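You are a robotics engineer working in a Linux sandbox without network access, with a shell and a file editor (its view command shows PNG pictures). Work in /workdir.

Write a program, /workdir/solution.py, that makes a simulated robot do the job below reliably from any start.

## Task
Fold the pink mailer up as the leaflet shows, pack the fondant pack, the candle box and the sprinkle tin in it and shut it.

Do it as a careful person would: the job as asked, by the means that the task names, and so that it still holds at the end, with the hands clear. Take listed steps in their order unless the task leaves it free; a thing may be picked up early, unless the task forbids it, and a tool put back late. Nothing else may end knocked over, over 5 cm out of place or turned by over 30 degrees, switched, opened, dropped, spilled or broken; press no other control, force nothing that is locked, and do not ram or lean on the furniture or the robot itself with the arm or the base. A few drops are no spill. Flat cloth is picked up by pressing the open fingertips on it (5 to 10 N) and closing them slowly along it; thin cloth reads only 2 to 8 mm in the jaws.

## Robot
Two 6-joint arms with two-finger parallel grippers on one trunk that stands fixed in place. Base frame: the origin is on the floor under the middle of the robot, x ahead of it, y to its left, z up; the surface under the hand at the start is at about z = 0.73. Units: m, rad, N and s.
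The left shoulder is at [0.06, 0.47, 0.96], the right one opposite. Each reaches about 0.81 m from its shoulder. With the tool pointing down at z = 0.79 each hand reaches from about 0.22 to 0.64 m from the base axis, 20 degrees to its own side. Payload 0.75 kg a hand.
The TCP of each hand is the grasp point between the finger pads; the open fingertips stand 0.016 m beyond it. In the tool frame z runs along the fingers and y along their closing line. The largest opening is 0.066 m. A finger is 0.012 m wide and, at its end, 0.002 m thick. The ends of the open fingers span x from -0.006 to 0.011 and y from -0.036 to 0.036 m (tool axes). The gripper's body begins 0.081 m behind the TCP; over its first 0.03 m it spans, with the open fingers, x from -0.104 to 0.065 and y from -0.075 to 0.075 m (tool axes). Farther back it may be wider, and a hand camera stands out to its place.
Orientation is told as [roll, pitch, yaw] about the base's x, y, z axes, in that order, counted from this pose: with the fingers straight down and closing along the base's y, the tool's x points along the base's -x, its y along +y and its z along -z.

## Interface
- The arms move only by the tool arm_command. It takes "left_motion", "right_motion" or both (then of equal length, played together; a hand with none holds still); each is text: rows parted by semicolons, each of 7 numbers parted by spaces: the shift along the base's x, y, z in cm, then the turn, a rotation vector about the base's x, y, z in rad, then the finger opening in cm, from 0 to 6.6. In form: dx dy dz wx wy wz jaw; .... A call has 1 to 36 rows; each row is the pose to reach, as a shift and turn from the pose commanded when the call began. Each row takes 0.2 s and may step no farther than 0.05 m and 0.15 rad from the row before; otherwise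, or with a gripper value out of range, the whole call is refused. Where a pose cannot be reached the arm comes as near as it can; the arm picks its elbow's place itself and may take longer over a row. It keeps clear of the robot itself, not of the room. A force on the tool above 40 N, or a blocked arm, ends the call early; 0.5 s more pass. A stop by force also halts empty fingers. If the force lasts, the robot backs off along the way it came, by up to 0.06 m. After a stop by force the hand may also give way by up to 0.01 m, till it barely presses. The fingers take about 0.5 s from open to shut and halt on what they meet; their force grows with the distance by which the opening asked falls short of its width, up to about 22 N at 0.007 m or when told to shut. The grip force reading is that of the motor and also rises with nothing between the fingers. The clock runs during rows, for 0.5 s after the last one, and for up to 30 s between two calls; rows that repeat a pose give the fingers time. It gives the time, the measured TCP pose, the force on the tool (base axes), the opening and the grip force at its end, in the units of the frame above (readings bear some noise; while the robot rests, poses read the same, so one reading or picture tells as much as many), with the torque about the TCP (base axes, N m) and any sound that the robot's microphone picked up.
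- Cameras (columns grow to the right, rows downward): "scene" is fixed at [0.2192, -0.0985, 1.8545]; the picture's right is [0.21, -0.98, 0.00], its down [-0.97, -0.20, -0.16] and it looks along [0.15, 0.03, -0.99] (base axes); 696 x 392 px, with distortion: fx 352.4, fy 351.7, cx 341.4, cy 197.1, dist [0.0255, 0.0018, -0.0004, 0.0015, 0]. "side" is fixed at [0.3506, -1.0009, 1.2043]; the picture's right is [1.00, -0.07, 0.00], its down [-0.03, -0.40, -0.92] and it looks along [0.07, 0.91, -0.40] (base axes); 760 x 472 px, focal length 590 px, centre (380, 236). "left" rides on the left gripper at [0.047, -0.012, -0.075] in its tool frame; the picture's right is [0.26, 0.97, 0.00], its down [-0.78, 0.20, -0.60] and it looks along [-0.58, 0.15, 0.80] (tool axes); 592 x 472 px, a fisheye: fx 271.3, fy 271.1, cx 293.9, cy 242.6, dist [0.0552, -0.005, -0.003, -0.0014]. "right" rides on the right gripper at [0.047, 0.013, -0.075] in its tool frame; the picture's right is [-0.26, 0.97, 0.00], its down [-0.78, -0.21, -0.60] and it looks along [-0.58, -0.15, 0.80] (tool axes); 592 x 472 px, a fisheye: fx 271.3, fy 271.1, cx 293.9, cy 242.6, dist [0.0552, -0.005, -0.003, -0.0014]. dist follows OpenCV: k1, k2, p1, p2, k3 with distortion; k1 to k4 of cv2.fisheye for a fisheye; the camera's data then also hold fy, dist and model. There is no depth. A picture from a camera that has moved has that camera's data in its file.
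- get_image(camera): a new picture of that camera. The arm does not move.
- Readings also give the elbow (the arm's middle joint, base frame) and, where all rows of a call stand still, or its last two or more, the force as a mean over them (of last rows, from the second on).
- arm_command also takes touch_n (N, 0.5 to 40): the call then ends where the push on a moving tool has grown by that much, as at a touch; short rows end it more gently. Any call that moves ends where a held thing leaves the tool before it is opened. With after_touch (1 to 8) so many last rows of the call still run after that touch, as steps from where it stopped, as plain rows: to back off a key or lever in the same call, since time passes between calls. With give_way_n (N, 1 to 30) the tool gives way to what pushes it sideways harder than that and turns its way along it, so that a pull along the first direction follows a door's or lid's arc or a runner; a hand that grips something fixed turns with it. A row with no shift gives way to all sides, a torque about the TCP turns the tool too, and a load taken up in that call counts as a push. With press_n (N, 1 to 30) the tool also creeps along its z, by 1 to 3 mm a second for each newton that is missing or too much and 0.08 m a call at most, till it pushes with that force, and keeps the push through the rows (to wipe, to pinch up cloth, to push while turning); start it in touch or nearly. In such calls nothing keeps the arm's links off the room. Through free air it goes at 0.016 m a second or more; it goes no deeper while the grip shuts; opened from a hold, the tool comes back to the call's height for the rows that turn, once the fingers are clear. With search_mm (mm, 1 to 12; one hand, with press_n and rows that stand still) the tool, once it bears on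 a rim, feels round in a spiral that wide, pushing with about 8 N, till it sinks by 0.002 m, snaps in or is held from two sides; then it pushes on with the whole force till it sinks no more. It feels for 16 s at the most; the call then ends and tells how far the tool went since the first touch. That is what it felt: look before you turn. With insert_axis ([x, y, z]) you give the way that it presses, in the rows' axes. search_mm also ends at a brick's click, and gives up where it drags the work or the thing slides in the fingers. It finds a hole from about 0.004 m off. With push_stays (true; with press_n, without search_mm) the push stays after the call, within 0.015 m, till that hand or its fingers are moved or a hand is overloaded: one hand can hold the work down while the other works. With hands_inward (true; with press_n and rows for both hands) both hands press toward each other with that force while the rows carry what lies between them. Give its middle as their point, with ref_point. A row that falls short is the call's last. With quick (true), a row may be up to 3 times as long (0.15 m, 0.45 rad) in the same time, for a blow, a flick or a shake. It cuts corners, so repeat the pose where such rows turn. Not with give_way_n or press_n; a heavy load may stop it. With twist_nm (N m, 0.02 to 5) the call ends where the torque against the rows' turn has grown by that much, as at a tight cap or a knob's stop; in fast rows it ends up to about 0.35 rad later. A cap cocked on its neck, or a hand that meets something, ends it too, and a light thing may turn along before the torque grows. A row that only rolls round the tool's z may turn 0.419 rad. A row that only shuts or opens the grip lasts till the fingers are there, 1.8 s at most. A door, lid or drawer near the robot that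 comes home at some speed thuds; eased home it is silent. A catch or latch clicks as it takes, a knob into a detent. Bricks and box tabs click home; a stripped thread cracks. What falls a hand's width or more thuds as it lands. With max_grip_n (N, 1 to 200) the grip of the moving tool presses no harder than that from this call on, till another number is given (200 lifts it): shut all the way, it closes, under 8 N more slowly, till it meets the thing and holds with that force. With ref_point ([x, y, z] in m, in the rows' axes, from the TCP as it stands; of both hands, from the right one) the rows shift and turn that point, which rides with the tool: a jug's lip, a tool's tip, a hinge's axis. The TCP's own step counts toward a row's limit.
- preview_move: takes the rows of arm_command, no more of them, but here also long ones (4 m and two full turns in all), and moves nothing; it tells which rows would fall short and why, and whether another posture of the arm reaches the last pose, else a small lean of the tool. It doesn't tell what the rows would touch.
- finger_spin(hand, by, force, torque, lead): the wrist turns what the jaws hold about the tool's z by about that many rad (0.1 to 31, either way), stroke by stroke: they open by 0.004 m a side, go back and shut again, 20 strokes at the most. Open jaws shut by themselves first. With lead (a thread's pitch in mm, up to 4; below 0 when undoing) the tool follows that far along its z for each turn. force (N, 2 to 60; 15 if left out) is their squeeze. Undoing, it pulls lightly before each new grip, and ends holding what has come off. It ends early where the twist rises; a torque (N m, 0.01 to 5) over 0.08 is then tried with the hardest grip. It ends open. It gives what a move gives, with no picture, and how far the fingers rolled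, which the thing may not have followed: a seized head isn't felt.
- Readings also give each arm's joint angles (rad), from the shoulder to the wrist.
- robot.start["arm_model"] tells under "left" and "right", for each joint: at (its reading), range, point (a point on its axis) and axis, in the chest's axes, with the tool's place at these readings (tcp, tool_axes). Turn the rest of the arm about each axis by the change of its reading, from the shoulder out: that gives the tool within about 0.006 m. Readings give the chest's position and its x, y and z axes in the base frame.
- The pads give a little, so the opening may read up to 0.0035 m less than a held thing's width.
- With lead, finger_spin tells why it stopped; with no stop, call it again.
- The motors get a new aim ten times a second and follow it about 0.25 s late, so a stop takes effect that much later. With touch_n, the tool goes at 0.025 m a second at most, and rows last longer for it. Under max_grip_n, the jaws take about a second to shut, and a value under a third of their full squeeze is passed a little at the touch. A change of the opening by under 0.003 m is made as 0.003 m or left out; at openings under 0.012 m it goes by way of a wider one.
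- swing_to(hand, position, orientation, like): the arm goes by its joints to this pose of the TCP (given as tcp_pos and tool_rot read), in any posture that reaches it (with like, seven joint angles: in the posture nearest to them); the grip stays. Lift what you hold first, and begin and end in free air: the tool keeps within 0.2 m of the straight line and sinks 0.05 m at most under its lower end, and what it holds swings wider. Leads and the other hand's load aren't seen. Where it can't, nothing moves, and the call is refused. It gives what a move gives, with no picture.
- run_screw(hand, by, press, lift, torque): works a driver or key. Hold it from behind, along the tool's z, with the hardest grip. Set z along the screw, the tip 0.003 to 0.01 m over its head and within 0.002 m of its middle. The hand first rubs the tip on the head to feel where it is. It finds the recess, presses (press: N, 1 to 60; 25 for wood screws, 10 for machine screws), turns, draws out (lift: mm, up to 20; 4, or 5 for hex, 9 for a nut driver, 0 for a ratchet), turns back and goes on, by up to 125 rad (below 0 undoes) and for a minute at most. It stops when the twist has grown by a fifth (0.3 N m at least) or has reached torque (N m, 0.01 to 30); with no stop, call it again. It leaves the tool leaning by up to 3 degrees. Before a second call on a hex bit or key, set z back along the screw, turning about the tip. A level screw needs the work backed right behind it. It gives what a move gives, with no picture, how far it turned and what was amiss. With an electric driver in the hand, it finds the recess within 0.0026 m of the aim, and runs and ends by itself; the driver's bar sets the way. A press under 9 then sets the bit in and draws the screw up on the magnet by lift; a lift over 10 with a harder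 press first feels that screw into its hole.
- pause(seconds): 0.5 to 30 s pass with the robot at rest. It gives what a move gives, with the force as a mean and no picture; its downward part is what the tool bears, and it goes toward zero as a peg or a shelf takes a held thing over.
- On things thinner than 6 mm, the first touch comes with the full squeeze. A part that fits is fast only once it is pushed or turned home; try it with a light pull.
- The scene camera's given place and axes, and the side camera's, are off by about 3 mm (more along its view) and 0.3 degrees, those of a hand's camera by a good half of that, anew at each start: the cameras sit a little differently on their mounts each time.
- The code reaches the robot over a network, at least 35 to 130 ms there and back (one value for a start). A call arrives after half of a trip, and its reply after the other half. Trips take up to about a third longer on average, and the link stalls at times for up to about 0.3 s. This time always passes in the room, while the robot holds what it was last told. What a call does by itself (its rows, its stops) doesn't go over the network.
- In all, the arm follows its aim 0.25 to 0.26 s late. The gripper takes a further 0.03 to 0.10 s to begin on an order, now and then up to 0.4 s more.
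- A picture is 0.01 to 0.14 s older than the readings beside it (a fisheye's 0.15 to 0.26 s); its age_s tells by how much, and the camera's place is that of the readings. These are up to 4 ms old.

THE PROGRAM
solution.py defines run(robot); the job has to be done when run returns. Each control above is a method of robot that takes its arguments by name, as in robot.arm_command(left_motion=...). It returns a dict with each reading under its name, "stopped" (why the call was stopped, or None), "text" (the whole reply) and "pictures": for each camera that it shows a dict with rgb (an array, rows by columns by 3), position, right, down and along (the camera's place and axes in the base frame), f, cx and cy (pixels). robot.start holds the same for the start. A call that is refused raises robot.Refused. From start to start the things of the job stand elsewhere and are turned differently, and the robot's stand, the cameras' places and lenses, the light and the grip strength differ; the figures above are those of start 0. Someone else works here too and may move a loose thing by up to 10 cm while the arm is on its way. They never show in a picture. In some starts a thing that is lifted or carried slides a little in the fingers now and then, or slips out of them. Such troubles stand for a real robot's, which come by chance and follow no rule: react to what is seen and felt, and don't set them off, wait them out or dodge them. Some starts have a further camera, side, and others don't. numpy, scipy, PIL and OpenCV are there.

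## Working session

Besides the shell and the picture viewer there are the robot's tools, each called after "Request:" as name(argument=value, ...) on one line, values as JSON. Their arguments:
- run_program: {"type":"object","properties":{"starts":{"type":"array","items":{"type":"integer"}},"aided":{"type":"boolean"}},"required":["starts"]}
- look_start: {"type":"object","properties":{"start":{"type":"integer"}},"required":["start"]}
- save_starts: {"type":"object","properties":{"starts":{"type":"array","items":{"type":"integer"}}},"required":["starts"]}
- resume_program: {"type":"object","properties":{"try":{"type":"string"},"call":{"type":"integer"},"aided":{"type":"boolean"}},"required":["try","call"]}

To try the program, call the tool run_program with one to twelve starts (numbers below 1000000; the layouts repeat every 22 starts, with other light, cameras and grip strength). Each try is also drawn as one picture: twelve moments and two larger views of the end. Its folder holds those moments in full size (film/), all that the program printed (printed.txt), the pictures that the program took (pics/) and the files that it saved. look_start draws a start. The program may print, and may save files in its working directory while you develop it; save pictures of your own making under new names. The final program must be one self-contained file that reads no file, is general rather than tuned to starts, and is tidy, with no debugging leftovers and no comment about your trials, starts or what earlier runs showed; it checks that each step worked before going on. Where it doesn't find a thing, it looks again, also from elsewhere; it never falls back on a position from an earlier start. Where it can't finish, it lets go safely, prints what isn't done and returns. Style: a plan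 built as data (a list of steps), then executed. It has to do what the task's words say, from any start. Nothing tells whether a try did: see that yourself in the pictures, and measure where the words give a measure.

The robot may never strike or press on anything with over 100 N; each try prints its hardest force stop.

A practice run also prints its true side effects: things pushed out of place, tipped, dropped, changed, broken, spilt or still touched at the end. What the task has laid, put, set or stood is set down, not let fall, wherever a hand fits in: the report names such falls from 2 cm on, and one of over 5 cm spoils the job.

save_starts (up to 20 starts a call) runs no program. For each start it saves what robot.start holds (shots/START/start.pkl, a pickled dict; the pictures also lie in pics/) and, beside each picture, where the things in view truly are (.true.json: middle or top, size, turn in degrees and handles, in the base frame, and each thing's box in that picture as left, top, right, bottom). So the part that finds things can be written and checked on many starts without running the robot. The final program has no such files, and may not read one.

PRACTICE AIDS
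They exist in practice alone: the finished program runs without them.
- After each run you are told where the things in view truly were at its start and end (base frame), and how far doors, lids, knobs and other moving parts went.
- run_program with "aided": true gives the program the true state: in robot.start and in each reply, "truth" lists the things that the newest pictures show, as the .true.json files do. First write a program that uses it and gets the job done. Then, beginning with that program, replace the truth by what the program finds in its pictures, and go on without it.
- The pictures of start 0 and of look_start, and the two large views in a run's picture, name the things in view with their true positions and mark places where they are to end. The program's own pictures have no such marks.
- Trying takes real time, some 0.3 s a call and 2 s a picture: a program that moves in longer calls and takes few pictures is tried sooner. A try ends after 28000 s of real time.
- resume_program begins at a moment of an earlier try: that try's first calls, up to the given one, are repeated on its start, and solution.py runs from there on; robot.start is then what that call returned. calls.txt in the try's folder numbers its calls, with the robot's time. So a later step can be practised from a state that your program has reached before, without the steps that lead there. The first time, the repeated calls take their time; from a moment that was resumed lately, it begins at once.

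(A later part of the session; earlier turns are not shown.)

View /workdir/v/a.png

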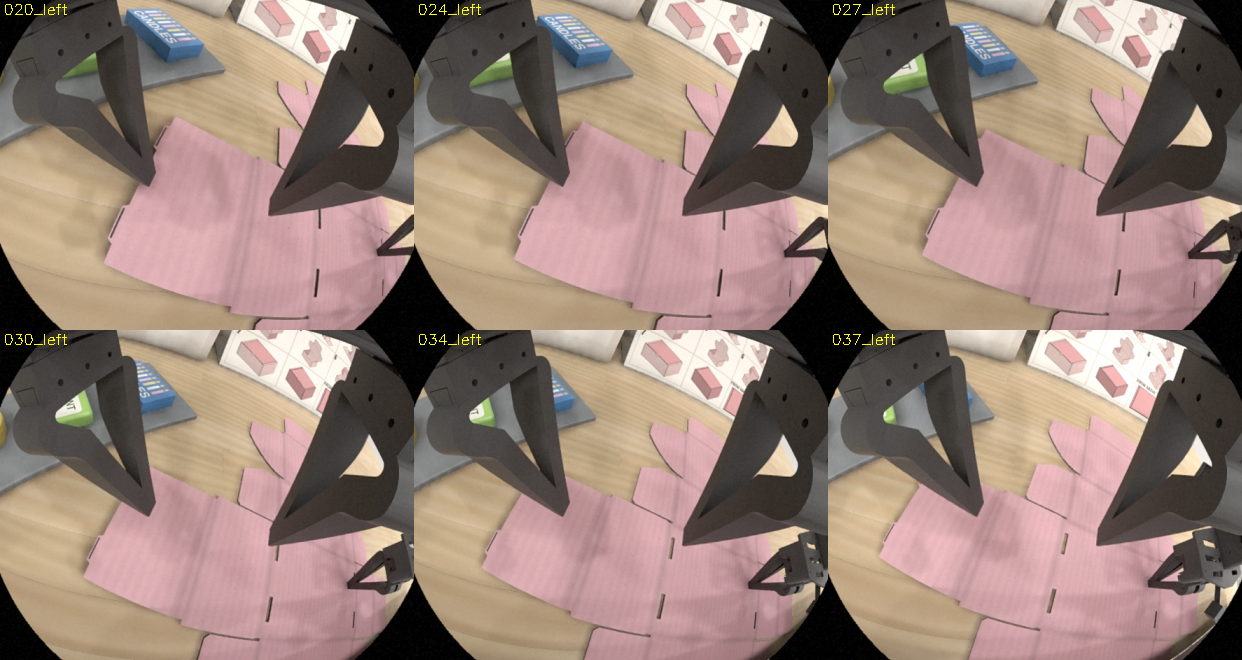

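```bash
cd /workdir && ls && cat lib2.py && cat model.py && cat e.py
```

```text
an1.py
build0.sh
build1.sh
camlib.py
e.py
fit0.py
kin.py
last.sh
lib0.py
lib1.py
lib2.py
model.py
mont.py
pics
runs
shots
solution.py
start0
v
import numpy as np, cv2, math, json, os, pickle
from scipy.spatial.transform import Rotation as Rot
np.set_printoptions(precision=4,suppress=True,linewidth=200)
R0=np.diag([-1.,1,-1]); D=math.pi/180; TAB=0.730; TIP=0.016
def A(*x): return np.array(x,float)
def unit(v): v=np.asarray(v,float); return v/np.linalg.norm(v)
def rpy2R(r): return Rot.from_euler('xyz',r).as_matrix()@R0
def rot(ax,deg): return rod(unit(ax),deg*D)
def rotvec(R): return Rot.from_matrix(R).as_rotvec()
def tool(az,tilt,roll=0): return rot((0,0,1),az)@rot((0,1,0),-tilt)@rot((0,0,1),roll)@R0
LOG=open('log.txt','w')
def log(*a): print(*a,file=LOG,flush=True)
class Arm:
    def __init__(s,name,start):
        s.n=name; s.K=Kin(start['arm_model'][name]); s.off=np.zeros(6); s.C=np.diag([.015,.015,.015,.04,.04,.04])**2; s.qcal=None
        s.read(start); s.jaw=s.gap; s.sync()
    def read(s,o):
        s.q=np.array(o[s.n+'_joint angles'])[JI]; s.p=np.array(o[s.n+'_tcp_pos']); s.R=rpy2R(o[s.n+'_tool_rot']); s.gap=o[s.n+'_finger_gap']; s.F=np.array(o[s.n+'_ft_force'])
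        s.q=s.K.ik(s.p,s.R,s.q,damp=1e-3,n=2)
    def sync(s):
        s.cp,s.cR=s.p.copy(),s.R.copy(); s.qd=s.q.copy(); s.side=np.zeros(6); s.bias=np.zeros(6); s.goal=s.true()
    def true(s):
        p,R=s.K.fk(s.q+s.off); return p+TIP*R[:,2],R
    def lag(s,q):
        r=np.linalg.norm((s.K.fk(q,True)[3][4]-s.K.pt[1])[:2])
        return A(.0045,.003+.02*r,.007,.003,.003,.003),A(0,-.033*r,-.009,0,0,0)
    def row(s,tip,R,jaw):
        q=s.K.ik(tip-TIP*R[:,2],R,s.qd+s.off)-s.off
        s.side=np.clip(s.side+(q-s.qd)/0.0015,-1,1); s.qd=q; s.goal=(tip,R)
        play,sag=s.lag(q); return (*s.K.fk(q+play*s.side+sag+s.bias),jaw)
class Rig:
    def __init__(s,robot):
        s.r=robot; s.o=robot.start; s.T={}; s.arm={h:Arm(h,robot.start) for h in ('left','right')}; s.note(robot.start); s.free={'left':True,'right':True}
    def note(s,o):
        for t in o.get('truth',[]): s.T[t['name'].replace('pink mailer ','')]=t
    def upd(s,o):
        s.o=o
        for a in s.arm.values(): a.read(o)
    def swing(s,h,tip,R):
        a=s.arm[h]; p=tip-TIP*R[:,2]; s.upd(s.r.swing_to(hand=h,position=list(p),orientation=list(Rot.from_matrix(R@R0).as_euler('xyz')))); a.sync(); a.cp,a.cR=p,R
    def move(s,v=0.04,w=0.13,hold=0,kw={},quiet=False,free=False,**paths):
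        """paths: hand -> list of (tip, R, jaw), None = keep; lists of both hands have equal length."""
        rows={h:[] for h in paths}; cur={h:[*s.arm[h].goal,s.arm[h].jaw] for h in paths}
        for i in range(len(next(iter(paths.values())))):
            n=1; seg={}
            for h in paths:
                t=list(paths[h][i])+[None]*2; t=[cur[h][k] if t[k] is None else t[k] for k in range(3)]; t[0]=np.array(t[0],float)
                rv=rotvec(t[1]@cur[h][1].T); seg[h]=(t,rv)
                n=max(n,math.ceil(np.linalg.norm(t[0]-cur[h][0])/v-1e-6),math.ceil(np.linalg.norm(rv)/w-1e-6))
            for h in paths:
                t,rv=seg[h]; c=cur[h]
                for k in range(1,n+1):
                    f=k/n; rows[h].append(s.arm[h].row(c[0]+(t[0]-c[0])*f,Rot.from_rotvec(rv*f).as_matrix()@c[1],c[2]+(t[2]-c[2])*f))
                cur[h]=t
        out={h:[] for h in paths}; last={h:(s.arm[h].cp,s.arm[h].cR) for h in paths}
        for i in range(len(rows[h])):
            n=max(math.ceil(max(np.linalg.norm(rows[g][i][0]-last[g][0])/0.049,np.linalg.norm(rotvec(rows[g][i][1]@last[g][1].T))/0.148,1e-6)) for g in paths)
            for g in paths:
                p,R,j=rows[g][i]; rv=rotvec(R@last[g][1].T)
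                out[g]+=[(last[g][0]+(p-last[g][0])*k/n,Rot.from_rotvec(rv*k/n).as_matrix()@last[g][1],j) for k in range(1,n+1)]; last[g]=(p,R)
        rows={g:out[g]+[out[g][-1]]*hold for g in paths}
        while rows[h]:
            n=min(36,len(rows[h]))
            for g in paths:
                for k in range(n):
                    if np.linalg.norm(rotvec(rows[g][k][1]@s.arm[g].cR.T))>2.6: n=k; break
            a={g+'_motion':';'.join(' '.join('%.4f'%x for x in np.r_[(p-s.arm[g].cp)*100,rotvec(R@s.arm[g].cR.T),min(6.6,max(0,j*100))]) for p,R,j in rows[g][:n]) for g in paths}
            s.upd(s.r.arm_command(**a,**kw))
            for g in paths:
                a=s.arm[g]; a.cp,a.cR,a.jaw=rows[g][n-1]; rows[g]=rows[g][n:]
            if s.o['stopped'] or 'out of reach' in s.o['text']:
                log('STOP',s.o['stopped'],[l for l in s.o['text'].split('\n') if 'out of reach' in l])
                for g in paths: s.arm[g].sync()
                break
        for g in paths:
            a=s.arm[g]; e=a.qd-a.q
            if free: a.bias+=np.clip(e,-0.02,0.02)*A(1,1,1,0,1,0)*0.8*np.abs(a.side)
            if not quiet: log('%5.1f'%s.o['time_s'],g[0],'uvw',s.uvw(a.true()[0]),'err',(s.Rm.T@(a.true()[0]-a.goal[0])*1000).round(1),'F',a.F,'gap',a.gap,*[l for l in s.o['text'].split('\n') if 'ound' in l])
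        return s.o
    def uvw(s,p): return (s.Rm.T@(p-s.c0)*1000).round(1)
    def pic(s,*cams):
        seen={}
        for c in cams:
            o=s.r.get_image(camera=c); s.note(o)
            for t in o.get('truth',[]): seen[t['name'].replace('pink mailer ','')]=t
        m=s.T.get('pink mailer')
        if m: log('   M',m['centre'],m['yaw'],m['tilt'],{''.join(w[0] for w in k.split()) if k!='lid' else k:round(t['now']) for k,t in sorted(seen.items()) if abs(t.get('now',0))>0.6})
        return o['pictures'][cams[-1]]
    def frame(s):
        m=s.T['pink mailer']; s.c0=A(m['centre'][0],m['centre'][1],TAB); s.a=m['yaw']+90; s.Rm=rot((0,0,1),s.a)
    def P(s,u,v,w): return s.c0+s.Rm@A(u,v,w)
    def cal(s,h):
        a=s.arm[h]; p=s.r.get_image(camera=h); s.note(p); p=p['pictures'][h]; s.frame()
        pt,Rt=a.K.fk(a.q+a.off); dR=Rt@a.R.T; p=dict(p); Rc=dR@camR(p); p['position']=pt+dR@(p['position']-a.p); p['right'],p['down'],p['along']=Rc.T
        x,R,t,n,r=fitcam(p,s.c0,s.a*D); e=np.r_[t+R@Rc.T@(pt-p['position'])-pt,x[3:]]
        J=a.K.fk(a.q+a.off,True)[2]; a.C=a.C+np.eye(6)*0.004**2
        G=a.C@J.T@np.linalg.inv(J@a.C@J.T+np.diag([3e-4]*3+[4e-3]*3)**2); a.off=a.off+G@e; a.C=a.C-G@J@a.C
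        g=a.K.fk(a.qd+a.off); a.goal=(g[0]+TIP*g[1][:,2],g[1])
        log('   cal',h,n,(e[:3]*1000).round(1),(e[3:]/D).round(1),'uvw',s.uvw(a.true()[0]))
import numpy as np, cv2, math
from scipy.spatial.transform import Rotation as Rot
HALF=0.0014
def _arc(cu,cv,r,a0,a1,n=4): return [(cu+r*math.cos(a),cv+r*math.sin(a)) for a in np.radians(np.linspace(a0,a1,n+1))]
def _panels():
    P={'base':(None,(0,0),(0,1),[(-.059,-.093),(.059,-.093),(.059,.093),(-.059,.093)]),
       'front':('base',(-.059,0),(0,1),[(-.059,-.09),(-.059,.09),(-.132,.09)]+_arc(-.132,0,.0105,90,-90)+[(-.132,-.09)]),
       'back':('base',(.059,0),(0,-1),[(.059,-.09),(.132,-.09),(.132,.09),(.059,.09)]),
       'lid':('back',(.132,0),(0,-1),[(.132,-.082),(.2467,-.082),(.2467,.082),(.132,.082)]),
       'tuck':('lid',(.2467,0),(0,-1),[(.2467,-.078)]+_arc(.292,-.056,.022,-90,0)+_arc(.292,.056,.022,0,90)+[(.2467,.078)])}
    ear=[(.0625,.09),(.0625,.141),(.066,.145),(.114,.145),(.128,.12),(.1305,.09)]
    wing=[(.135,.082),(.139,.102),(.148,.117),(.162,.131),(.183,.146),(.218,.146),(.24,.082)]
    for n,s in (('L',1),('R',-1)):
        m=lambda q,k=1:[(k*u,s*v) for u,v in q]
        P['fear'+n]=('front',(0,s*.09),(s,0),m(ear,-1))
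        P['bear'+n]=('back',(0,s*.09),(s,0),m(ear))
        P['wing'+n]=('lid',(0,s*.082),(s,0),m(wing))
        P['outer'+n]=('base',(0,s*.093),(s,0),m([(-.0598,.093),(.0598,.093),(.0598,.1663),(-.0598,.1663)]))
        P['top'+n]=('outer'+n,(0,s*.1663),(s,0),m([(-.0565,.1663),(.0565,.1663),(.0565,.173),(-.0565,.173)]))
        P['inner'+n]=('top'+n,(0,s*.173),(s,0),m([(-.0565,.173),(.0565,.173),(.054,.2445),(-.054,.2445)]))
    return P
PANELS=_panels()
def run(robot):
    g=Rig(robot); g.pic('side'); g.frame()
    g.swing('left',g.P(0,0.26,0.14),tool(g.a-90,0,90)); g.swing('right',g.P(0.02,-0.06,0.14),tool(0,0))
    g.move(right=[(g.P(0.02,-0.06,0.08),)],hold=2,free=True); g.cal('right')
    g.move(right=[(g.P(0.02,-0.06,0.02),None,0)],free=True); g.move(right=[(g.P(0.02,-0.06,-0.008),)],v=0.008)
    R=tool(g.a-90,25,90); y=R[:,1]*np.sign(R[2,1])*0.034; F=lambda *q:g.P(*q)+y
    g.move(left=[(F(0,0.26,0.06),R)],hold=2,free=True); g.cal('left')
    g.move(left=[(F(0,0.255,0.012),)],hold=2,free=True); g.cal('left'); log('y',g.Rm.T@y)
    g.move(left=[(F(0,0.252,0.0),)],v=0.004,hold=2); g.cal('left')
    g.move(left=[(F(0,0.238,0.0),)],v=0.003,hold=2); g.cal('left')
    for k,(v,w) in enumerate([(0.237,0.01),(0.234,0.02),(0.228,0.035),(0.218,0.05),(0.20,0.065),(0.18,0.075)]):
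        g.move(left=[(F(0,v,w),)],v=0.004,hold=2); g.pic('side','left')
    g.move(left=[(F(0,0.26,0.08),)],v=0.02,hold=2); g.pic('side','left')
    robot.pause(seconds=10); g.pic('side')
```

```bash
cd /workdir && cat camlib.py kin.py fit0.py build1.sh last.sh mont.py
```

```text
import numpy as np, cv2, json
from scipy.spatial.transform import Rotation as Rot
def loadpic(path):
    d=json.load(open(path[:-4]+'.json')); d={k:(np.array(v) if isinstance(v,list) else v) for k,v in d.items()}
    d['rgb']=cv2.imread(path)[:,:,::-1].copy(); return d
def camR(p):
    R=np.array([p['right'],p['down'],p['along']],float).T
    u,_,v=np.linalg.svd(R); return u@v
def projc(p,Q):
    x,y,z=Q[...,0],Q[...,1],Q[...,2]; m=p.get('model'); fx=p['f']; fy=p.get('fy',fx)
    if m=='fisheye':
        r=np.hypot(x,y)+1e-12; t=np.arctan2(r,z); k=p['dist']; t2=t*t
        td=t*(1+t2*(k[0]+t2*(k[1]+t2*(k[2]+t2*k[3])))); a,b=td*x/r,td*y/r
    else:
        a,b=x/z,y/z
        if m=='radial':
            k1,k2,p1,p2,k3=p['dist']; r2=a*a+b*b; s=1+r2*(k1+r2*(k2+r2*k3))
            a,b=a*s+2*p1*a*b+p2*(r2+2*a*a),b*s+p1*(r2+2*b*b)+2*p2*a*b
    return np.stack([fx*a+p['cx'],fy*b+p['cy']],-1)
def proj(p,P,R=None,t=None):
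    R=camR(p) if R is None else R; t=p['position'] if t is None else t
    return projc(p,(np.asarray(P,float)-t)@R)
def rectify(p,c,a,u0,u1,v0,v1,res=0.0005,z=0.733,R=None,t=None):
    u=np.arange(u1,u0,-res); v=np.arange(v1,v0,-res); V,U=np.meshgrid(v,u)
    P=np.stack([c[0]+U*np.cos(a)-V*np.sin(a),c[1]+U*np.sin(a)+V*np.cos(a),U*0+z],-1)
    q=proj(p,P,R,t).astype(np.float32)
    return cv2.remap(p['rgb'],q[...,0],q[...,1],cv2.INTER_CUBIC)
import numpy as np, math
from scipy.spatial.transform import Rotation as Rot
JI=[0,1,3,4,5,6]
def rod(a,t):
    K=np.array([[0,-a[2],a[1]],[a[2],0,-a[0]],[-a[1],a[0],0]]); return np.eye(3)+math.sin(t)*K+(1-math.cos(t))*K@K
class Kin:
    def __init__(s,m,chest=(0,0,0.96)):
        s.q0=np.array(m['at'])[JI]; s.pt=np.array(m['point'])[JI]+chest; s.ax=np.array(m['axis'])[JI]; s.ax/=np.linalg.norm(s.ax,axis=1)[:,None]
        s.tcp=np.array(m['tcp'])+chest; u,_,v=np.linalg.svd(np.array(m['tool_axes']).T); s.R=u@v; s.rng=np.array(m['range'])[JI]
    def fk(s,q,jac=False):
        R=np.eye(3); t=np.zeros(3); P=[];A=[]
        for i in range(6):
            P.append(R@s.pt[i]+t); A.append(R@s.ax[i]); Ri=rod(s.ax[i],q[i]-s.q0[i]); t=t+R@(s.pt[i]-Ri@s.pt[i]); R=R@Ri
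        p=R@s.tcp+t
        if jac: P=np.array(P);A=np.array(A); return p,R@s.R,np.vstack([np.cross(A,p-P).T,A.T]),P
        return p,R@s.R
    def ik(s,p,R,q,damp=1e-5,n=40):
        q=np.array(q,float)
        for i in range(n):
            p1,R1,J,_=s.fk(q,True); e=np.r_[p-p1,Rot.from_matrix(R@R1.T).as_rotvec()]
            if np.abs(e).max()<1e-5: break
            d=J.T@np.linalg.solve(J@J.T+damp*np.eye(6),e); q+=d*min(1,0.4/np.abs(d).max())
        return q
from camlib import *
from model import *
from scipy.optimize import least_squares
from scipy.ndimage import map_coordinates as mc
def flat_outline(step=0.004):
    res=0.0005; im=np.zeros((1200,1200),np.uint8)
    for n,(_,_,_,poly) in PANELS.items():
        q=np.array(poly)/res+[400,600]; cv2.fillPoly(im,[np.round(q*16).astype(np.int32)],1,shift=4)
    P=[];N=[]
    for n,(_,_,_,poly) in PANELS.items():
        q=np.array(poly); s=np.sign(np.sum(q[:,0]*np.roll(q[:,1],-1)-q[:,1]*np.roll(q[:,0],-1)))
        for a,b in zip(q,np.roll(q,-1,0)):
            L=np.linalg.norm(b-a); k=max(1,int(L/step)); nn=s*np.array([b[1]-a[1],a[0]-b[0]])/L
            for t in (np.arange(k)+.5)/k:
                p=a+(b-a)*t; ok=all(im[tuple(np.round((p+nn*d)/res+[400,600]).astype(int)[::-1])]==0 for d in (0.002,0.005,0.008))
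                if ok: P.append(p); N.append(nn)
    return np.array(P),np.array(N)
OP,ON=flat_outline()
def pinkness(rgb):
    f=cv2.GaussianBlur(rgb.astype(np.float32),(0,0),0.7)+4; s=f.sum(2)
    return (f[...,0]+f[...,2]-2*f[...,1])/s, s/3
def fitcam(p,c,a,show=None):
    pk,br=pinkness(p['rgb']); Rm=Rot.from_euler('z',a).as_matrix()
    W=np.c_[OP,np.zeros(len(OP))]@Rm.T+[c[0],c[1],0.7329]; Wn=np.c_[ON,np.zeros(len(OP))]@Rm.T
    R0=camR(p); t0=p['position']; x=np.zeros(6)
    pr=lambda x,W: proj(p,W,Rot.from_rotvec(x[3:]).as_matrix()@R0,t0+x[:3])
    for rng in (30,20,12,8,5,4,3):
        q=pr(x,W); n=pr(x,W+Wn*1e-3)-q; t=pr(x,W+np.cross([0,0,1],Wn)*1e-3)-q; t/=np.linalg.norm(t,axis=1)[:,None]
        n=n-t*(n*t).sum(1)[:,None]; n/=np.linalg.norm(n,axis=1)[:,None]
        d=np.arange(-rng-2,rng+2.1,0.5); S=q[:,None]+d[None,:,None]*n[:,None]
        v=mc(pk,[S[...,1],S[...,0]],order=1,cval=np.nan); b=mc(br,[S[...,1],S[...,0]],order=1,cval=0)
        g=v[:,:-8]-v[:,8:]; g[np.isnan(g)|(b[:,:-8]<55)|(b[:,8:]<55)]=0
        g2=v[:,3:-5]-v[:,5:-3]; g=np.where(g>0.05,g+np.nan_to_num(g2),0)
        i=g.argmax(1); ok=g.max(1)>0.05; tg=q+d[i+4][:,None]*n
        f=lambda x: np.r_[((pr(x,W[ok])-tg[ok])*n[ok]).sum(1),x[:3]/0.02,x[3:]/0.1]
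        x=least_squares(f,x,loss='cauchy',f_scale=rng/4).x
    r=f(x)[:-6]
    R=Rot.from_rotvec(x[3:]).as_matrix()@R0; t=t0+x[:3]
    if show:
        im=cv2.resize(p['rgb'][:,:,::-1],None,fx=2,fy=2)
        for k in pr(x,W): cv2.circle(im,tuple(np.round(k*2+.5).astype(int)),1,(0,255,0),-1)
        cv2.imwrite(show,im)
    return x,R,t,ok.sum(),np.median(abs(r))
if __name__=='__main__':
    import glob
    np.set_printoptions(precision=1,suppress=True)
    RC={'left':np.array([[.26,.97,0],[-.78,.2,-.6],[-.58,.15,.8]]).T,'right':np.array([[-.26,.97,0],[-.78,-.21,-.6],[-.58,-.15,.8]]).T}
    def rep(f,c,a):
        p=loadpic(f); x,R,t,n,r=fitcam(p,c,a,'v/a.png'); h='right' if 'right' in f else 'left'
        tipc=RC[h].T@(np.array([0,0,.016])-[0.047,0.013 if h=='right' else -0.012,-0.075])
        print(f[-30:],n,'%.2f'%r,'cam d',x[:3]*1000,'rot',np.degrees(x[3:]),'tip d',((t+R@tipc)-(p['position']+camR(p)@tipc))*1000)
    for f in sorted(glob.glob('runs/004_start0/pics/0[12]*right.png'))[1:]+sorted(glob.glob('runs/003_start0/pics/01[57]*right.png')): rep(f,(0.299,-0.285),np.radians(-4.85))
    for f in sorted(glob.glob('runs/005_start2/pics/*right.png'))[4:]: rep(f,(0.329,-0.1175),np.radians(-11.6))
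( cat camlib.py model.py kin.py; sed -e '/^from camlib/d' -e '/^from model/d' -e '/^if __name__/,$d' fit0.py; cat lib2.py; cat $1 ) > solution.py
d=$(ls -d /workdir/runs/* | sort -V | tail -1); cat $d/log.txt $d/printed.txt
import sys,glob,cv2,numpy as np
# usage: mont.py pattern cols scale [x0 y0 x1 y1] [run]  (env R=run dir, I=python slice)
import os
d=os.environ.get('R') or sorted(glob.glob('/workdir/runs/*'),key=lambda x:int(os.path.basename(x).split('_')[0]))[-1]
f=sorted(sum([glob.glob(d+'/pics/*%s.png'%p) for p in sys.argv[1].split(',')],[]),key=lambda x:int(os.path.basename(x).split('_')[0]))
f=[x for x in f if not os.path.basename(x).startswith('000')]
if os.environ.get('I'): f=eval('f[%s]'%os.environ['I']) if ':' in os.environ['I'] else [f[i] for i in eval(os.environ['I']+',')]
cols=int(sys.argv[2]); sc=float(sys.argv[3]); ims=[]
for x in f:
    i=cv2.imread(x); hand=x.endswith('left.png') or x.endswith('right.png')
    if hand: i=cv2.rotate(i,cv2.ROTATE_180)
    elif len(sys.argv)>7: a=[int(k) for k in sys.argv[4:8]]; i=i[a[1]:a[3],a[0]:a[2]]
    i=cv2.resize((255*(i/255.)**0.75).astype(np.uint8),None,fx=sc,fy=sc,interpolation=cv2.INTER_AREA if sc<1 else cv2.INTER_CUBIC)
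    if ims and i.shape!=ims[0].shape:
        H,W=ims[0].shape[:2]; k=min(H/i.shape[0],W/i.shape[1]); i=cv2.resize(i,None,fx=k,fy=k,interpolation=cv2.INTER_AREA)[:H,:W]; o=ims[0]*0; o[:i.shape[0],:i.shape[1]]=i; i=o
    cv2.putText(i,os.path.basename(x)[:-4],(3,14),0,0.5,(0,255,255),1); ims.append(i)
while len(ims)%cols: ims.append(ims[0]*0)
o=np.vstack([np.hstack(ims[k:k+cols]) for k in range(0,len(ims),cols)]); cv2.imwrite('/workdir/v/a.png',o); print(d,o.shape)
```

```bash
cd /workdir && ls start0 start0/* runs runs/013_start2 v shots/2 shots/2/pics && cat shots/2/pics/000_scene.true.json | python3 -c "
import json,sys
d=json.load(sys.stdin)
for t in (d if isinstance(d,list) else d.get('things',d)): print(t)
"
```

```text
runs:
003_start0
004_start0
005_start2
006_start15
007_start15
008_start15
009_start2
010_start2
011_start2
012_start2
013_start2

runs/013_start2:
calls.txt
film
film.png
log.txt
pics
printed.txt
solution.py

shots/2:
pics
start.pkl

shots/2/pics:
000_left.json
000_left.png
000_left.true.json
000_right.json
000_right.png
000_right.true.json
000_scene.json
000_scene.png
000_scene.true.json
000_side.json
000_side.png
000_side.true.json

start0:
pics

start0/pics:
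000_left.json
000_left.png
000_right.json
000_right.png
000_scene.json
000_scene.png
000_side.json
000_side.png

v:
a.png
m0.png
m1.png
{'name': 'pink mailer', 'centre': [0.278, -0.087, 0.731], 'size': [0.186, 0.118, 0.003], 'yaw': -104.0, 'tilt': 0, 'foot_top_z': [0.73, 0.733], 'box': [328, 176, 396, 238]}
{'name': 'fondant pack', 'centre': [0.436, 0.239, 0.746], 'size': [0.075, 0.046, 0.017], 'yaw': -142.0, 'tilt': 0, 'foot_top_z': [0.738, 0.755], 'box': [245, 250, 271, 267]}
{'name': 'pink mailer inside', 'top': [0.282, -0.088, 0.733], 'size': [0.142, 0.091], 'yaw': -104.0}
{'name': 'candle box', 'centre': [0.498, 0.173, 0.746], 'size': [0.085, 0.045, 0.017], 'yaw': -133.0, 'tilt': 0, 'foot_top_z': [0.738, 0.755], 'box': [242, 220, 272, 239]}
{'name': 'sprinkle tin', 'centre': [0.375, 0.305, 0.746], 'size': [0.05, 0.05, 0.017], 'yaw': -137.0, 'tilt': 0, 'foot_top_z': [0.738, 0.755], 'box': [250, 280, 268, 298]}
{'name': 'goods board', 'centre': [0.436, 0.239, 0.734], 'size': [0.13, 0.28, 0.008], 'yaw': -137.0, 'tilt': 0, 'foot_top_z': [0.73, 0.738], 'box': [236, 213, 283, 309]}
{'name': 'pink mailer left back ear', 'centre': [0.399, 0.003, 0.731], 'handles': [[0.4, 0.023, 0.731]], 'moves': 'turns', 'axis': [0.97, -0.25, 0.0], 'pivot': [0.394, -0.024, 0.731], 'now': 0.0, 'shut_open': [90.0, 0.0], 'box': [305, 194, 328, 219]}
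{'name': 'pink mailer back wall', 'centre': [0.371, -0.111, 0.731], 'moves': 'turns', 'axis': [-0.25, -0.97, 0.0], 'pivot': [0.336, -0.102, 0.731], 'now': -0.0, 'shut_open': [90.0, 0.0], 'box': [315, 161, 371, 210]}
{'name': 'pink mailer left outer wall', 'centre': [0.311, 0.039, 0.731], 'moves': 'turns', 'axis': [0.97, -0.25, 0.0], 'pivot': [0.302, 0.004, 0.731], 'now': -0.0, 'shut_open': [90.0, 0.0], 'box': [310, 210, 352, 254]}
{'name': 'pink mailer left wall top', 'centre': [0.321, 0.078, 0.731], 'moves': 'turns', 'axis': [0.97, -0.25, 0.0], 'pivot': [0.32, 0.074, 0.731], 'now': 0.0, 'shut_open': [90.0, 0.0], 'box': [309, 225, 333, 254]}
{'name': 'pink mailer left lid wing', 'centre': [0.489, -0.028, 0.731], 'handles': [[0.507, -0.003, 0.731]], 'moves': 'turns', 'axis': [0.97, -0.25, 0.0], 'pivot': [0.481, -0.054, 0.731], 'now': 0.0, 'shut_open': [90.0, 0.0], 'box': [286, 168, 314, 194]}
{'name': 'pink mailer lid', 'centre': [0.462, -0.134, 0.731], 'moves': 'turns', 'axis': [-0.25, -0.97, 0.0], 'pivot': [0.406, -0.12, 0.731], 'now': -0.0, 'shut_open': [90.0, 0.0], 'box': [295, 154, 355, 183]}
{'name': 'pink mailer left inner wall', 'centre': [0.33, 0.116, 0.731], 'handles': [[0.337, 0.143, 0.731]], 'moves': 'turns', 'axis': [0.97, -0.25, 0.0], 'pivot': [0.321, 0.081, 0.731], 'now': 0.0, 'shut_open': [90.0, 0.0], 'box': [291, 226, 331, 268]}
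{'name': 'pink mailer left front ear', 'centre': [0.216, 0.049, 0.731], 'handles': [[0.225, 0.068, 0.731]], 'moves': 'turns', 'axis': [0.97, -0.25, 0.0], 'pivot': [0.208, 0.024, 0.731], 'now': -0.0, 'shut_open': [90.0, 0.0], 'box': [341, 239, 366, 262]}
{'name': 'pink mailer front wall', 'centre': [0.186, -0.063, 0.731], 'moves': 'turns', 'axis': [0.25, 0.97, 0.0], 'pivot': [0.221, -0.072, 0.731], 'now': 0.0, 'shut_open': [90.0, 0.0], 'box': [353, 203, 400, 254]}
{'name': 'pink mailer right back ear', 'centre': [0.341, -0.223, 0.731], 'handles': [[0.332, -0.242, 0.731]], 'moves': 'turns', 'axis': [-0.97, 0.25, 0.0], 'pivot': [0.349, -0.198, 0.731], 'now': 0.0, 'shut_open': [90.0, 0.0], 'box': [358, 155, 383, 175]}
```

View /workdir/start0/pics/000_side.png

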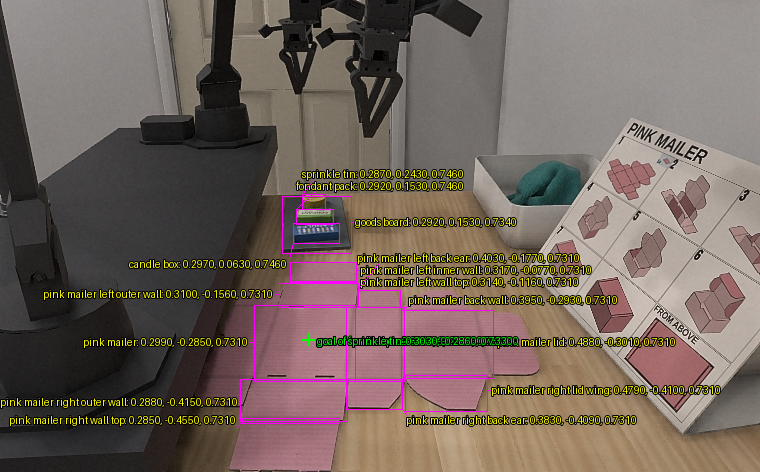

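```bash
cd /workdir && grep -n "def press" -A14 lib1.py; sed -n '/^def run/,$p' runs/007_start15/solution.py; cat runs/007_start15/log.txt runs/007_start15/printed.txt | cut -c1-220 | head -60; cat runs/013_start2/log.txt | cut -c1-200
```

```text
73:    def press(s,h,d,n,f=2,**kw):
74-        """straight shift d over n rows with press_n"""
75-        t=';'.join('%.3f %.3f %.3f 0 0 0 %.2f'%(*(np.array(d)*100*k/n),s.c[h][2]*100) for k in range(1,n+1))
76-        s.o=s.r.arm_command(**{h+'_motion':t},press_n=f,**kw)
77-        s.c[h][0]=s.c[h][0]+d; z=np.array(kw.get('insert_axis',s.c[h][1][:,2])); s.c[h][0]=s.c[h][0]+z*(z@(np.array(s.o[h+'_tcp_pos'])-s.c[h][0]))
78-        log('%5.1f'%s.o['time_s'],h[0],'press tip',s.tip(h),'F',s.o[h+'_ft_force'],s.o['stopped'],[l for l in s.o['text'].split('\n') if not l.startswith(('left','right','chest','time'))])
79-        if s.o['stopped']: s.c[h]=[np.array(s.o[h+'_tcp_pos']),rpy2R(s.o[h+'_tool_rot']),s.c[h][2]]
def run(robot):
    g=Rig(robot); g.pic('side'); g.frame()
    g.move(right=[(g.P(0,-0.27,0.1),tool(g.a+90,0,-90),0.066)])
    g.move(left=[(g.P(0,0.07,0.1),tool(-59,45),0)]); g.move(left=[(g.P(0,0.07,0.015),)]); g.move(left=[(g.P(0,0.07,-0.008),)],v=0.008)
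    for tilt in (10,30,50):
        log('TILT',tilt)
        R=tool(g.a+90,tilt,-90); y=R[:,1]*np.sign(R[2,1])*0.034
        g.move(right=[(g.P(0,-0.26,0.05)+y,R,0.066)],quiet=True); g.move(right=[(g.P(0,-0.26,0.015)+y,)])
        d,dR=g.cal('right'); y=dR@y
        g.move(right=[(g.ctip('right')+g.P(0,-0.255,0.004)+y-g.tip('right')-d,)],v=0.005); g.cal('right')
        g.press('right',A(0,0,0),6,2,insert_axis=[0,0,-1]); g.cal('right')
        g.press('right',g.Rm@A(0,0.02,0),12,2,insert_axis=[0,0,-1]); g.cal('right'); g.pic('side')
        g.move(right=[(g.ctip('right')+g.Rm@A(0,0.004,0.025),)],v=0.004); g.pic('side','right')
        g.move(right=[(g.P(0,-0.28,0.03)+y,)],quiet=True); g.pic('side')
   M [0.419, -0.211, 0.731] -110.0 0 {}
  2.6 r tip [ 0.3282 -0.4645  0.8361] err [2. 0. 6.] F [0.4, 1.1, 3.5] gap 0.066 
  5.2 l tip [ 0.4428 -0.1383  0.8206] err [-0.  7. -9.] F [-10.0, 15.1, 3.1] gap 0.0 
  6.4 l tip [ 0.4435 -0.1388  0.7409] err [ 1.  6. -4.] F [-9.4, 14.2, 7.4] gap 0.0 
  7.5 l tip [ 0.4485 -0.1468  0.7408] err [ 6. -2. 19.] F [-9.1, 14.0, 15.4] gap 0.0 
TILT 10
  9.3 r tip [ 0.3416 -0.4244  0.7588] err [ 0. -1.  8.] F [1.3, -1.1, 3.9] gap 0.066 
   M [0.425, -0.221, 0.732] -110.0 0 {}
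   cal right 178 [-1.7  2.7  3.8] [-2.1  0.4  5.6] true tip uvw [ -11.3 -217.7   32.5]
 11.2 r tip [ 0.3416 -0.4275  0.736 ] err [-6.  3.  9.] F [-11.0, -0.3, 22.6] gap 0.066 
   M [0.425, -0.221, 0.732] -110.0 0 {}
   cal right 157 [-2.1  4.2 -2.3] [-1.5  0.3  5.7] true tip uvw [ -11.2 -219.3    3.7]
 13.1 r press tip [ 0.3424 -0.429   0.7362] F [-2.3, 0.0, 3.4] None []
   M [0.425, -0.222, 0.732] -110.0 0 {}
   cal right 154 [-2.5  3.5 -2.6] [-1.6  0.4  5.7] true tip uvw [ -10.4 -220.3    3.6]
 16.1 r press tip [ 0.3476 -0.4204  0.7362] F [-9.2, -7.8, 5.4] None []
   M [0.426, -0.222, 0.732] -110.0 0 {}
   cal right 154 [-0.6  3.9 -3.2] [-2.4  0.1  5.3] true tip uvw [  -7.7 -209.8    3. ]
   M [0.426, -0.222, 0.732] -110.0 0 {}
 18.4 r tip [ 0.3462 -0.4164  0.7557] err [-10.  -9.  -5.] F [-2.4, -7.0, -7.5] gap 0.066 
   M [0.425, -0.221, 0.731] -110.0 0 {'riw': 6, 'row': 2, 'rwt': 6}
   M [0.426, -0.221, 0.732] -110.0 0 {}
TILT 30
 21.5 r tip [ 0.3462 -0.437   0.7671] err [-1.  2.  5.] F [1.8, 0.9, 4.2] gap 0.066 
   M [0.426, -0.221, 0.732] -110.0 0 {}
   cal right 264 [-4.9  9.9  2.4] [-1.4 -0.   6.1] true tip uvw [  -9.1 -222.7   39.5]
 23.2 r tip [ 0.3468 -0.4398  0.7488] err [-5.  3.  6.] F [-9.4, -0.2, 18.8] gap 0.0651 
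   M [0.426, -0.221, 0.732] -110.0 0 {}
   cal right 252 [-5.4 10.2 -3.3] [-1.1  0.1  5.7] true tip uvw [  -8.1 -225.    15.5]
 25.1 r press tip [ 0.3469 -0.4394  0.749 ] F [-2.9, -0.2, 6.3] None []
   M [0.426, -0.221, 0.732] -110.0 0 {}
   cal right 253 [-5.  10.8 -3.4] [-1.   0.1  5.6] true tip uvw [  -8.  -223.9   15.6]
 28.2 r press tip [ 0.353  -0.4301  0.7488] F [-8.4, -7.3, 12.7] None []
   M [0.426, -0.222, 0.732] -110.0 0 {}
   cal right 246 [-5.9 10.5 -3.6] [-1.1  0.1  5.4] true tip uvw [  -6.6 -212.7   15.2]
   M [0.426, -0.222, 0.732] -110.0 0 {}
 30.4 r tip [ 0.3548 -0.4272  0.768 ] err [-5. -7. -6.] F [-1.6, -7.4, -5.8] gap 0.066 
   M [0.427, -0.222, 0.731] -110.0 0 {'riw': 6, 'row': 2, 'rwt': 6}
   M [0.427, -0.222, 0.732] -110.0 0 {}
TILT 50
 33.5 r tip [ 0.34   -0.4409  0.773 ] err [-5.  5.  2.] F [-2.7, 2.8, 4.9] gap 0.066 
   M [0.427, -0.222, 0.732] -110.0 0 {}
   cal right 333 [-8.6 14.7  4.4] [-0.8 -0.3  5.6] true tip uvw [ -20.  -224.6   47.4]
 35.4 r tip [ 0.3523 -0.4533  0.7574] err [-6.  6.  4.] F [-9.5, 3.1, 16.6] gap 0.0647 
   M [0.427, -0.222, 0.732] -110.0 0 {}
   cal right 297 [-8.4 16.4 -2.3] [-0.6 -0.2  5.2] true tip uvw [  -4.6 -230.3   25.1]
 37.3 r press tip [ 0.3523 -0.4532  0.7576] F [-5.5, 2.7, 9.2] None []
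   M [0.427, -0.222, 0.732] -110.0 0 {}
   cal right 300 [-8.3 16.5 -2.3] [-0.4 -0.1  5.2] true tip uvw [  -4.5 -230.1   25.2]
 40.4 r press tip [ 0.362  -0.4444  0.7578] F [-1.2, -4.8, 2.0] None []
   M [0.427, -0.222, 0.732] -110.0 0 {}
   cal right 281 [-8.6 16.1 -2.7] [-0.5 -0.2  5.3] true tip uvw [   1.5 -219.1   25.1]
   M [0.427, -0.222, 0.732] -110.0 0 {}
 42.6 r tip [ 0.3644 -0.4367  0.7786] err [-2.  0. -4.] F [2.5, -2.1, -7.5] gap 0.066 
   M [0.427, -0.222, 0.732] -110.0 0 {'riw': 1, 'rwt': 1}
   M [0.427, -0.222, 0.732] -110.0 0 {'riw': 1, 'rwt': 1}
   M [0.278, -0.087, 0.731] -104.0 0 {}
  4.5 r uvw [ 18.5 -58.4  78.9] err [-1.5  1.6 -1.1] F [0.  2.1 3.9] gap 0.0659
   cal right 202 [ 1.5 -6.1  3.2] [-1.1  1.3 -3.9] uvw [ 20.9 -64.3  82.2]
  5.6 r uvw [ 21.  -59.8  22.2] err [1.  0.2 2.2] F [-2.5 -5.5  2.7] gap 0.0
  6.9 r uvw [ 21.5 -57.6   5.2] err [ 1.5  2.4 13.2] F [ -6.5 -11.1  34.9] gap 0.0
  8.7 l uvw [ -0.8 228.7  72.3] err [-0.8 -0.5 -2.1] F [-0.2 -1.3  5. ] gap 0.0659
   cal left 252 [-2.9  0.4  1.6] [ 0.2  0.6 -0.1] uvw [ -5.4 225.9  73.8]
 10.1 l uvw [ -0.6 224.1  27. ] err [-0.6 -0.1  0.7] F [-6.1  3.7  5.4] gap 0.0659
   cal left 202 [-0.2  0.4 -0.5] [-0.   0.1 -0. ] uvw [ -1.  224.4  26.5]
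y [-0.     -0.0308  0.0144]
 11.8 l uvw [  1.2 223.5  15.2] err [1.2 2.3 0.8] F [-9.1  9.   9.7] gap 0.0659
   cal left 177 [-0.1 -0.1  0.1] [-0.1 -0.  -0. ] uvw [  1.2 223.4  15.3]
 13.8 l uvw [  6.  217.7  15.2] err [ 6.  10.6  0.8] F [-4.6 11.9 11.2] gap 0.0659
   cal left 177 [-0.   0.1  0.1] [-0. -0. -0.] uvw [  6.  217.8  15.3]
 15.5 l uvw [  0.  207.   23.9] err [ 0.   0.8 -0.5] F [ 0.3  1.3 -5.9] gap 0.0659
   M [0.28, -0.085, 0.731] -104.0 0 {'liw': 1, 'lwt': 1}
 17.1 l uvw [  0.5 204.7  32.8] err [ 0.5  1.5 -1.6] F [-0.4  0.3 -6.1] gap 0.0659
   M [0.28, -0.085, 0.731] -104.0 0 {'liw': 1, 'lwt': 1}
 19.2 l uvw [  1.  199.1  47.1] err [ 1.   1.9 -2.2] F [-0.2 -0.1 -5.6] gap 0.0659
   M [0.28, -0.084, 0.731] -104.0 0 {'liw': 1, 'lwt': 1}
 21.2 l uvw [  0.  188.   63.6] err [ 0.   0.8 -0.7] F [-1.2  1.5 -5.6] gap 0.0659
   M [0.28, -0.084, 0.731] -104.0 0 {'liw': 1, 'lwt': 1}
 23.5 l uvw [  0.5 170.8  76.8] err [ 0.5  1.6 -2.6] F [ 0.2  0.1 -6.1] gap 0.0659
   M [0.28, -0.084, 0.731] -104.0 0 {'liw': 1, 'lwt': 1}
 25.7 l uvw [  0.1 150.8  87.7] err [ 0.1  1.6 -1.6] F [-4.1  6.2  1.5] gap 0.0659
   M [0.28, -0.084, 0.731] -104.0 0 {'liw': 1, 'lwt': 1}
 27.8 l uvw [  1.  231.5  93.9] err [ 1.   2.3 -0.4] F [ 7.5 -6.2 -4.5] gap 0.0659
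   M [0.28, -0.084, 0.731] -104.0 0 {'liw': 1, 'lwt': 1}
   M [0.28, -0.084, 0.731] -104.0 0 {'liw': 1, 'lwt': 1}
```

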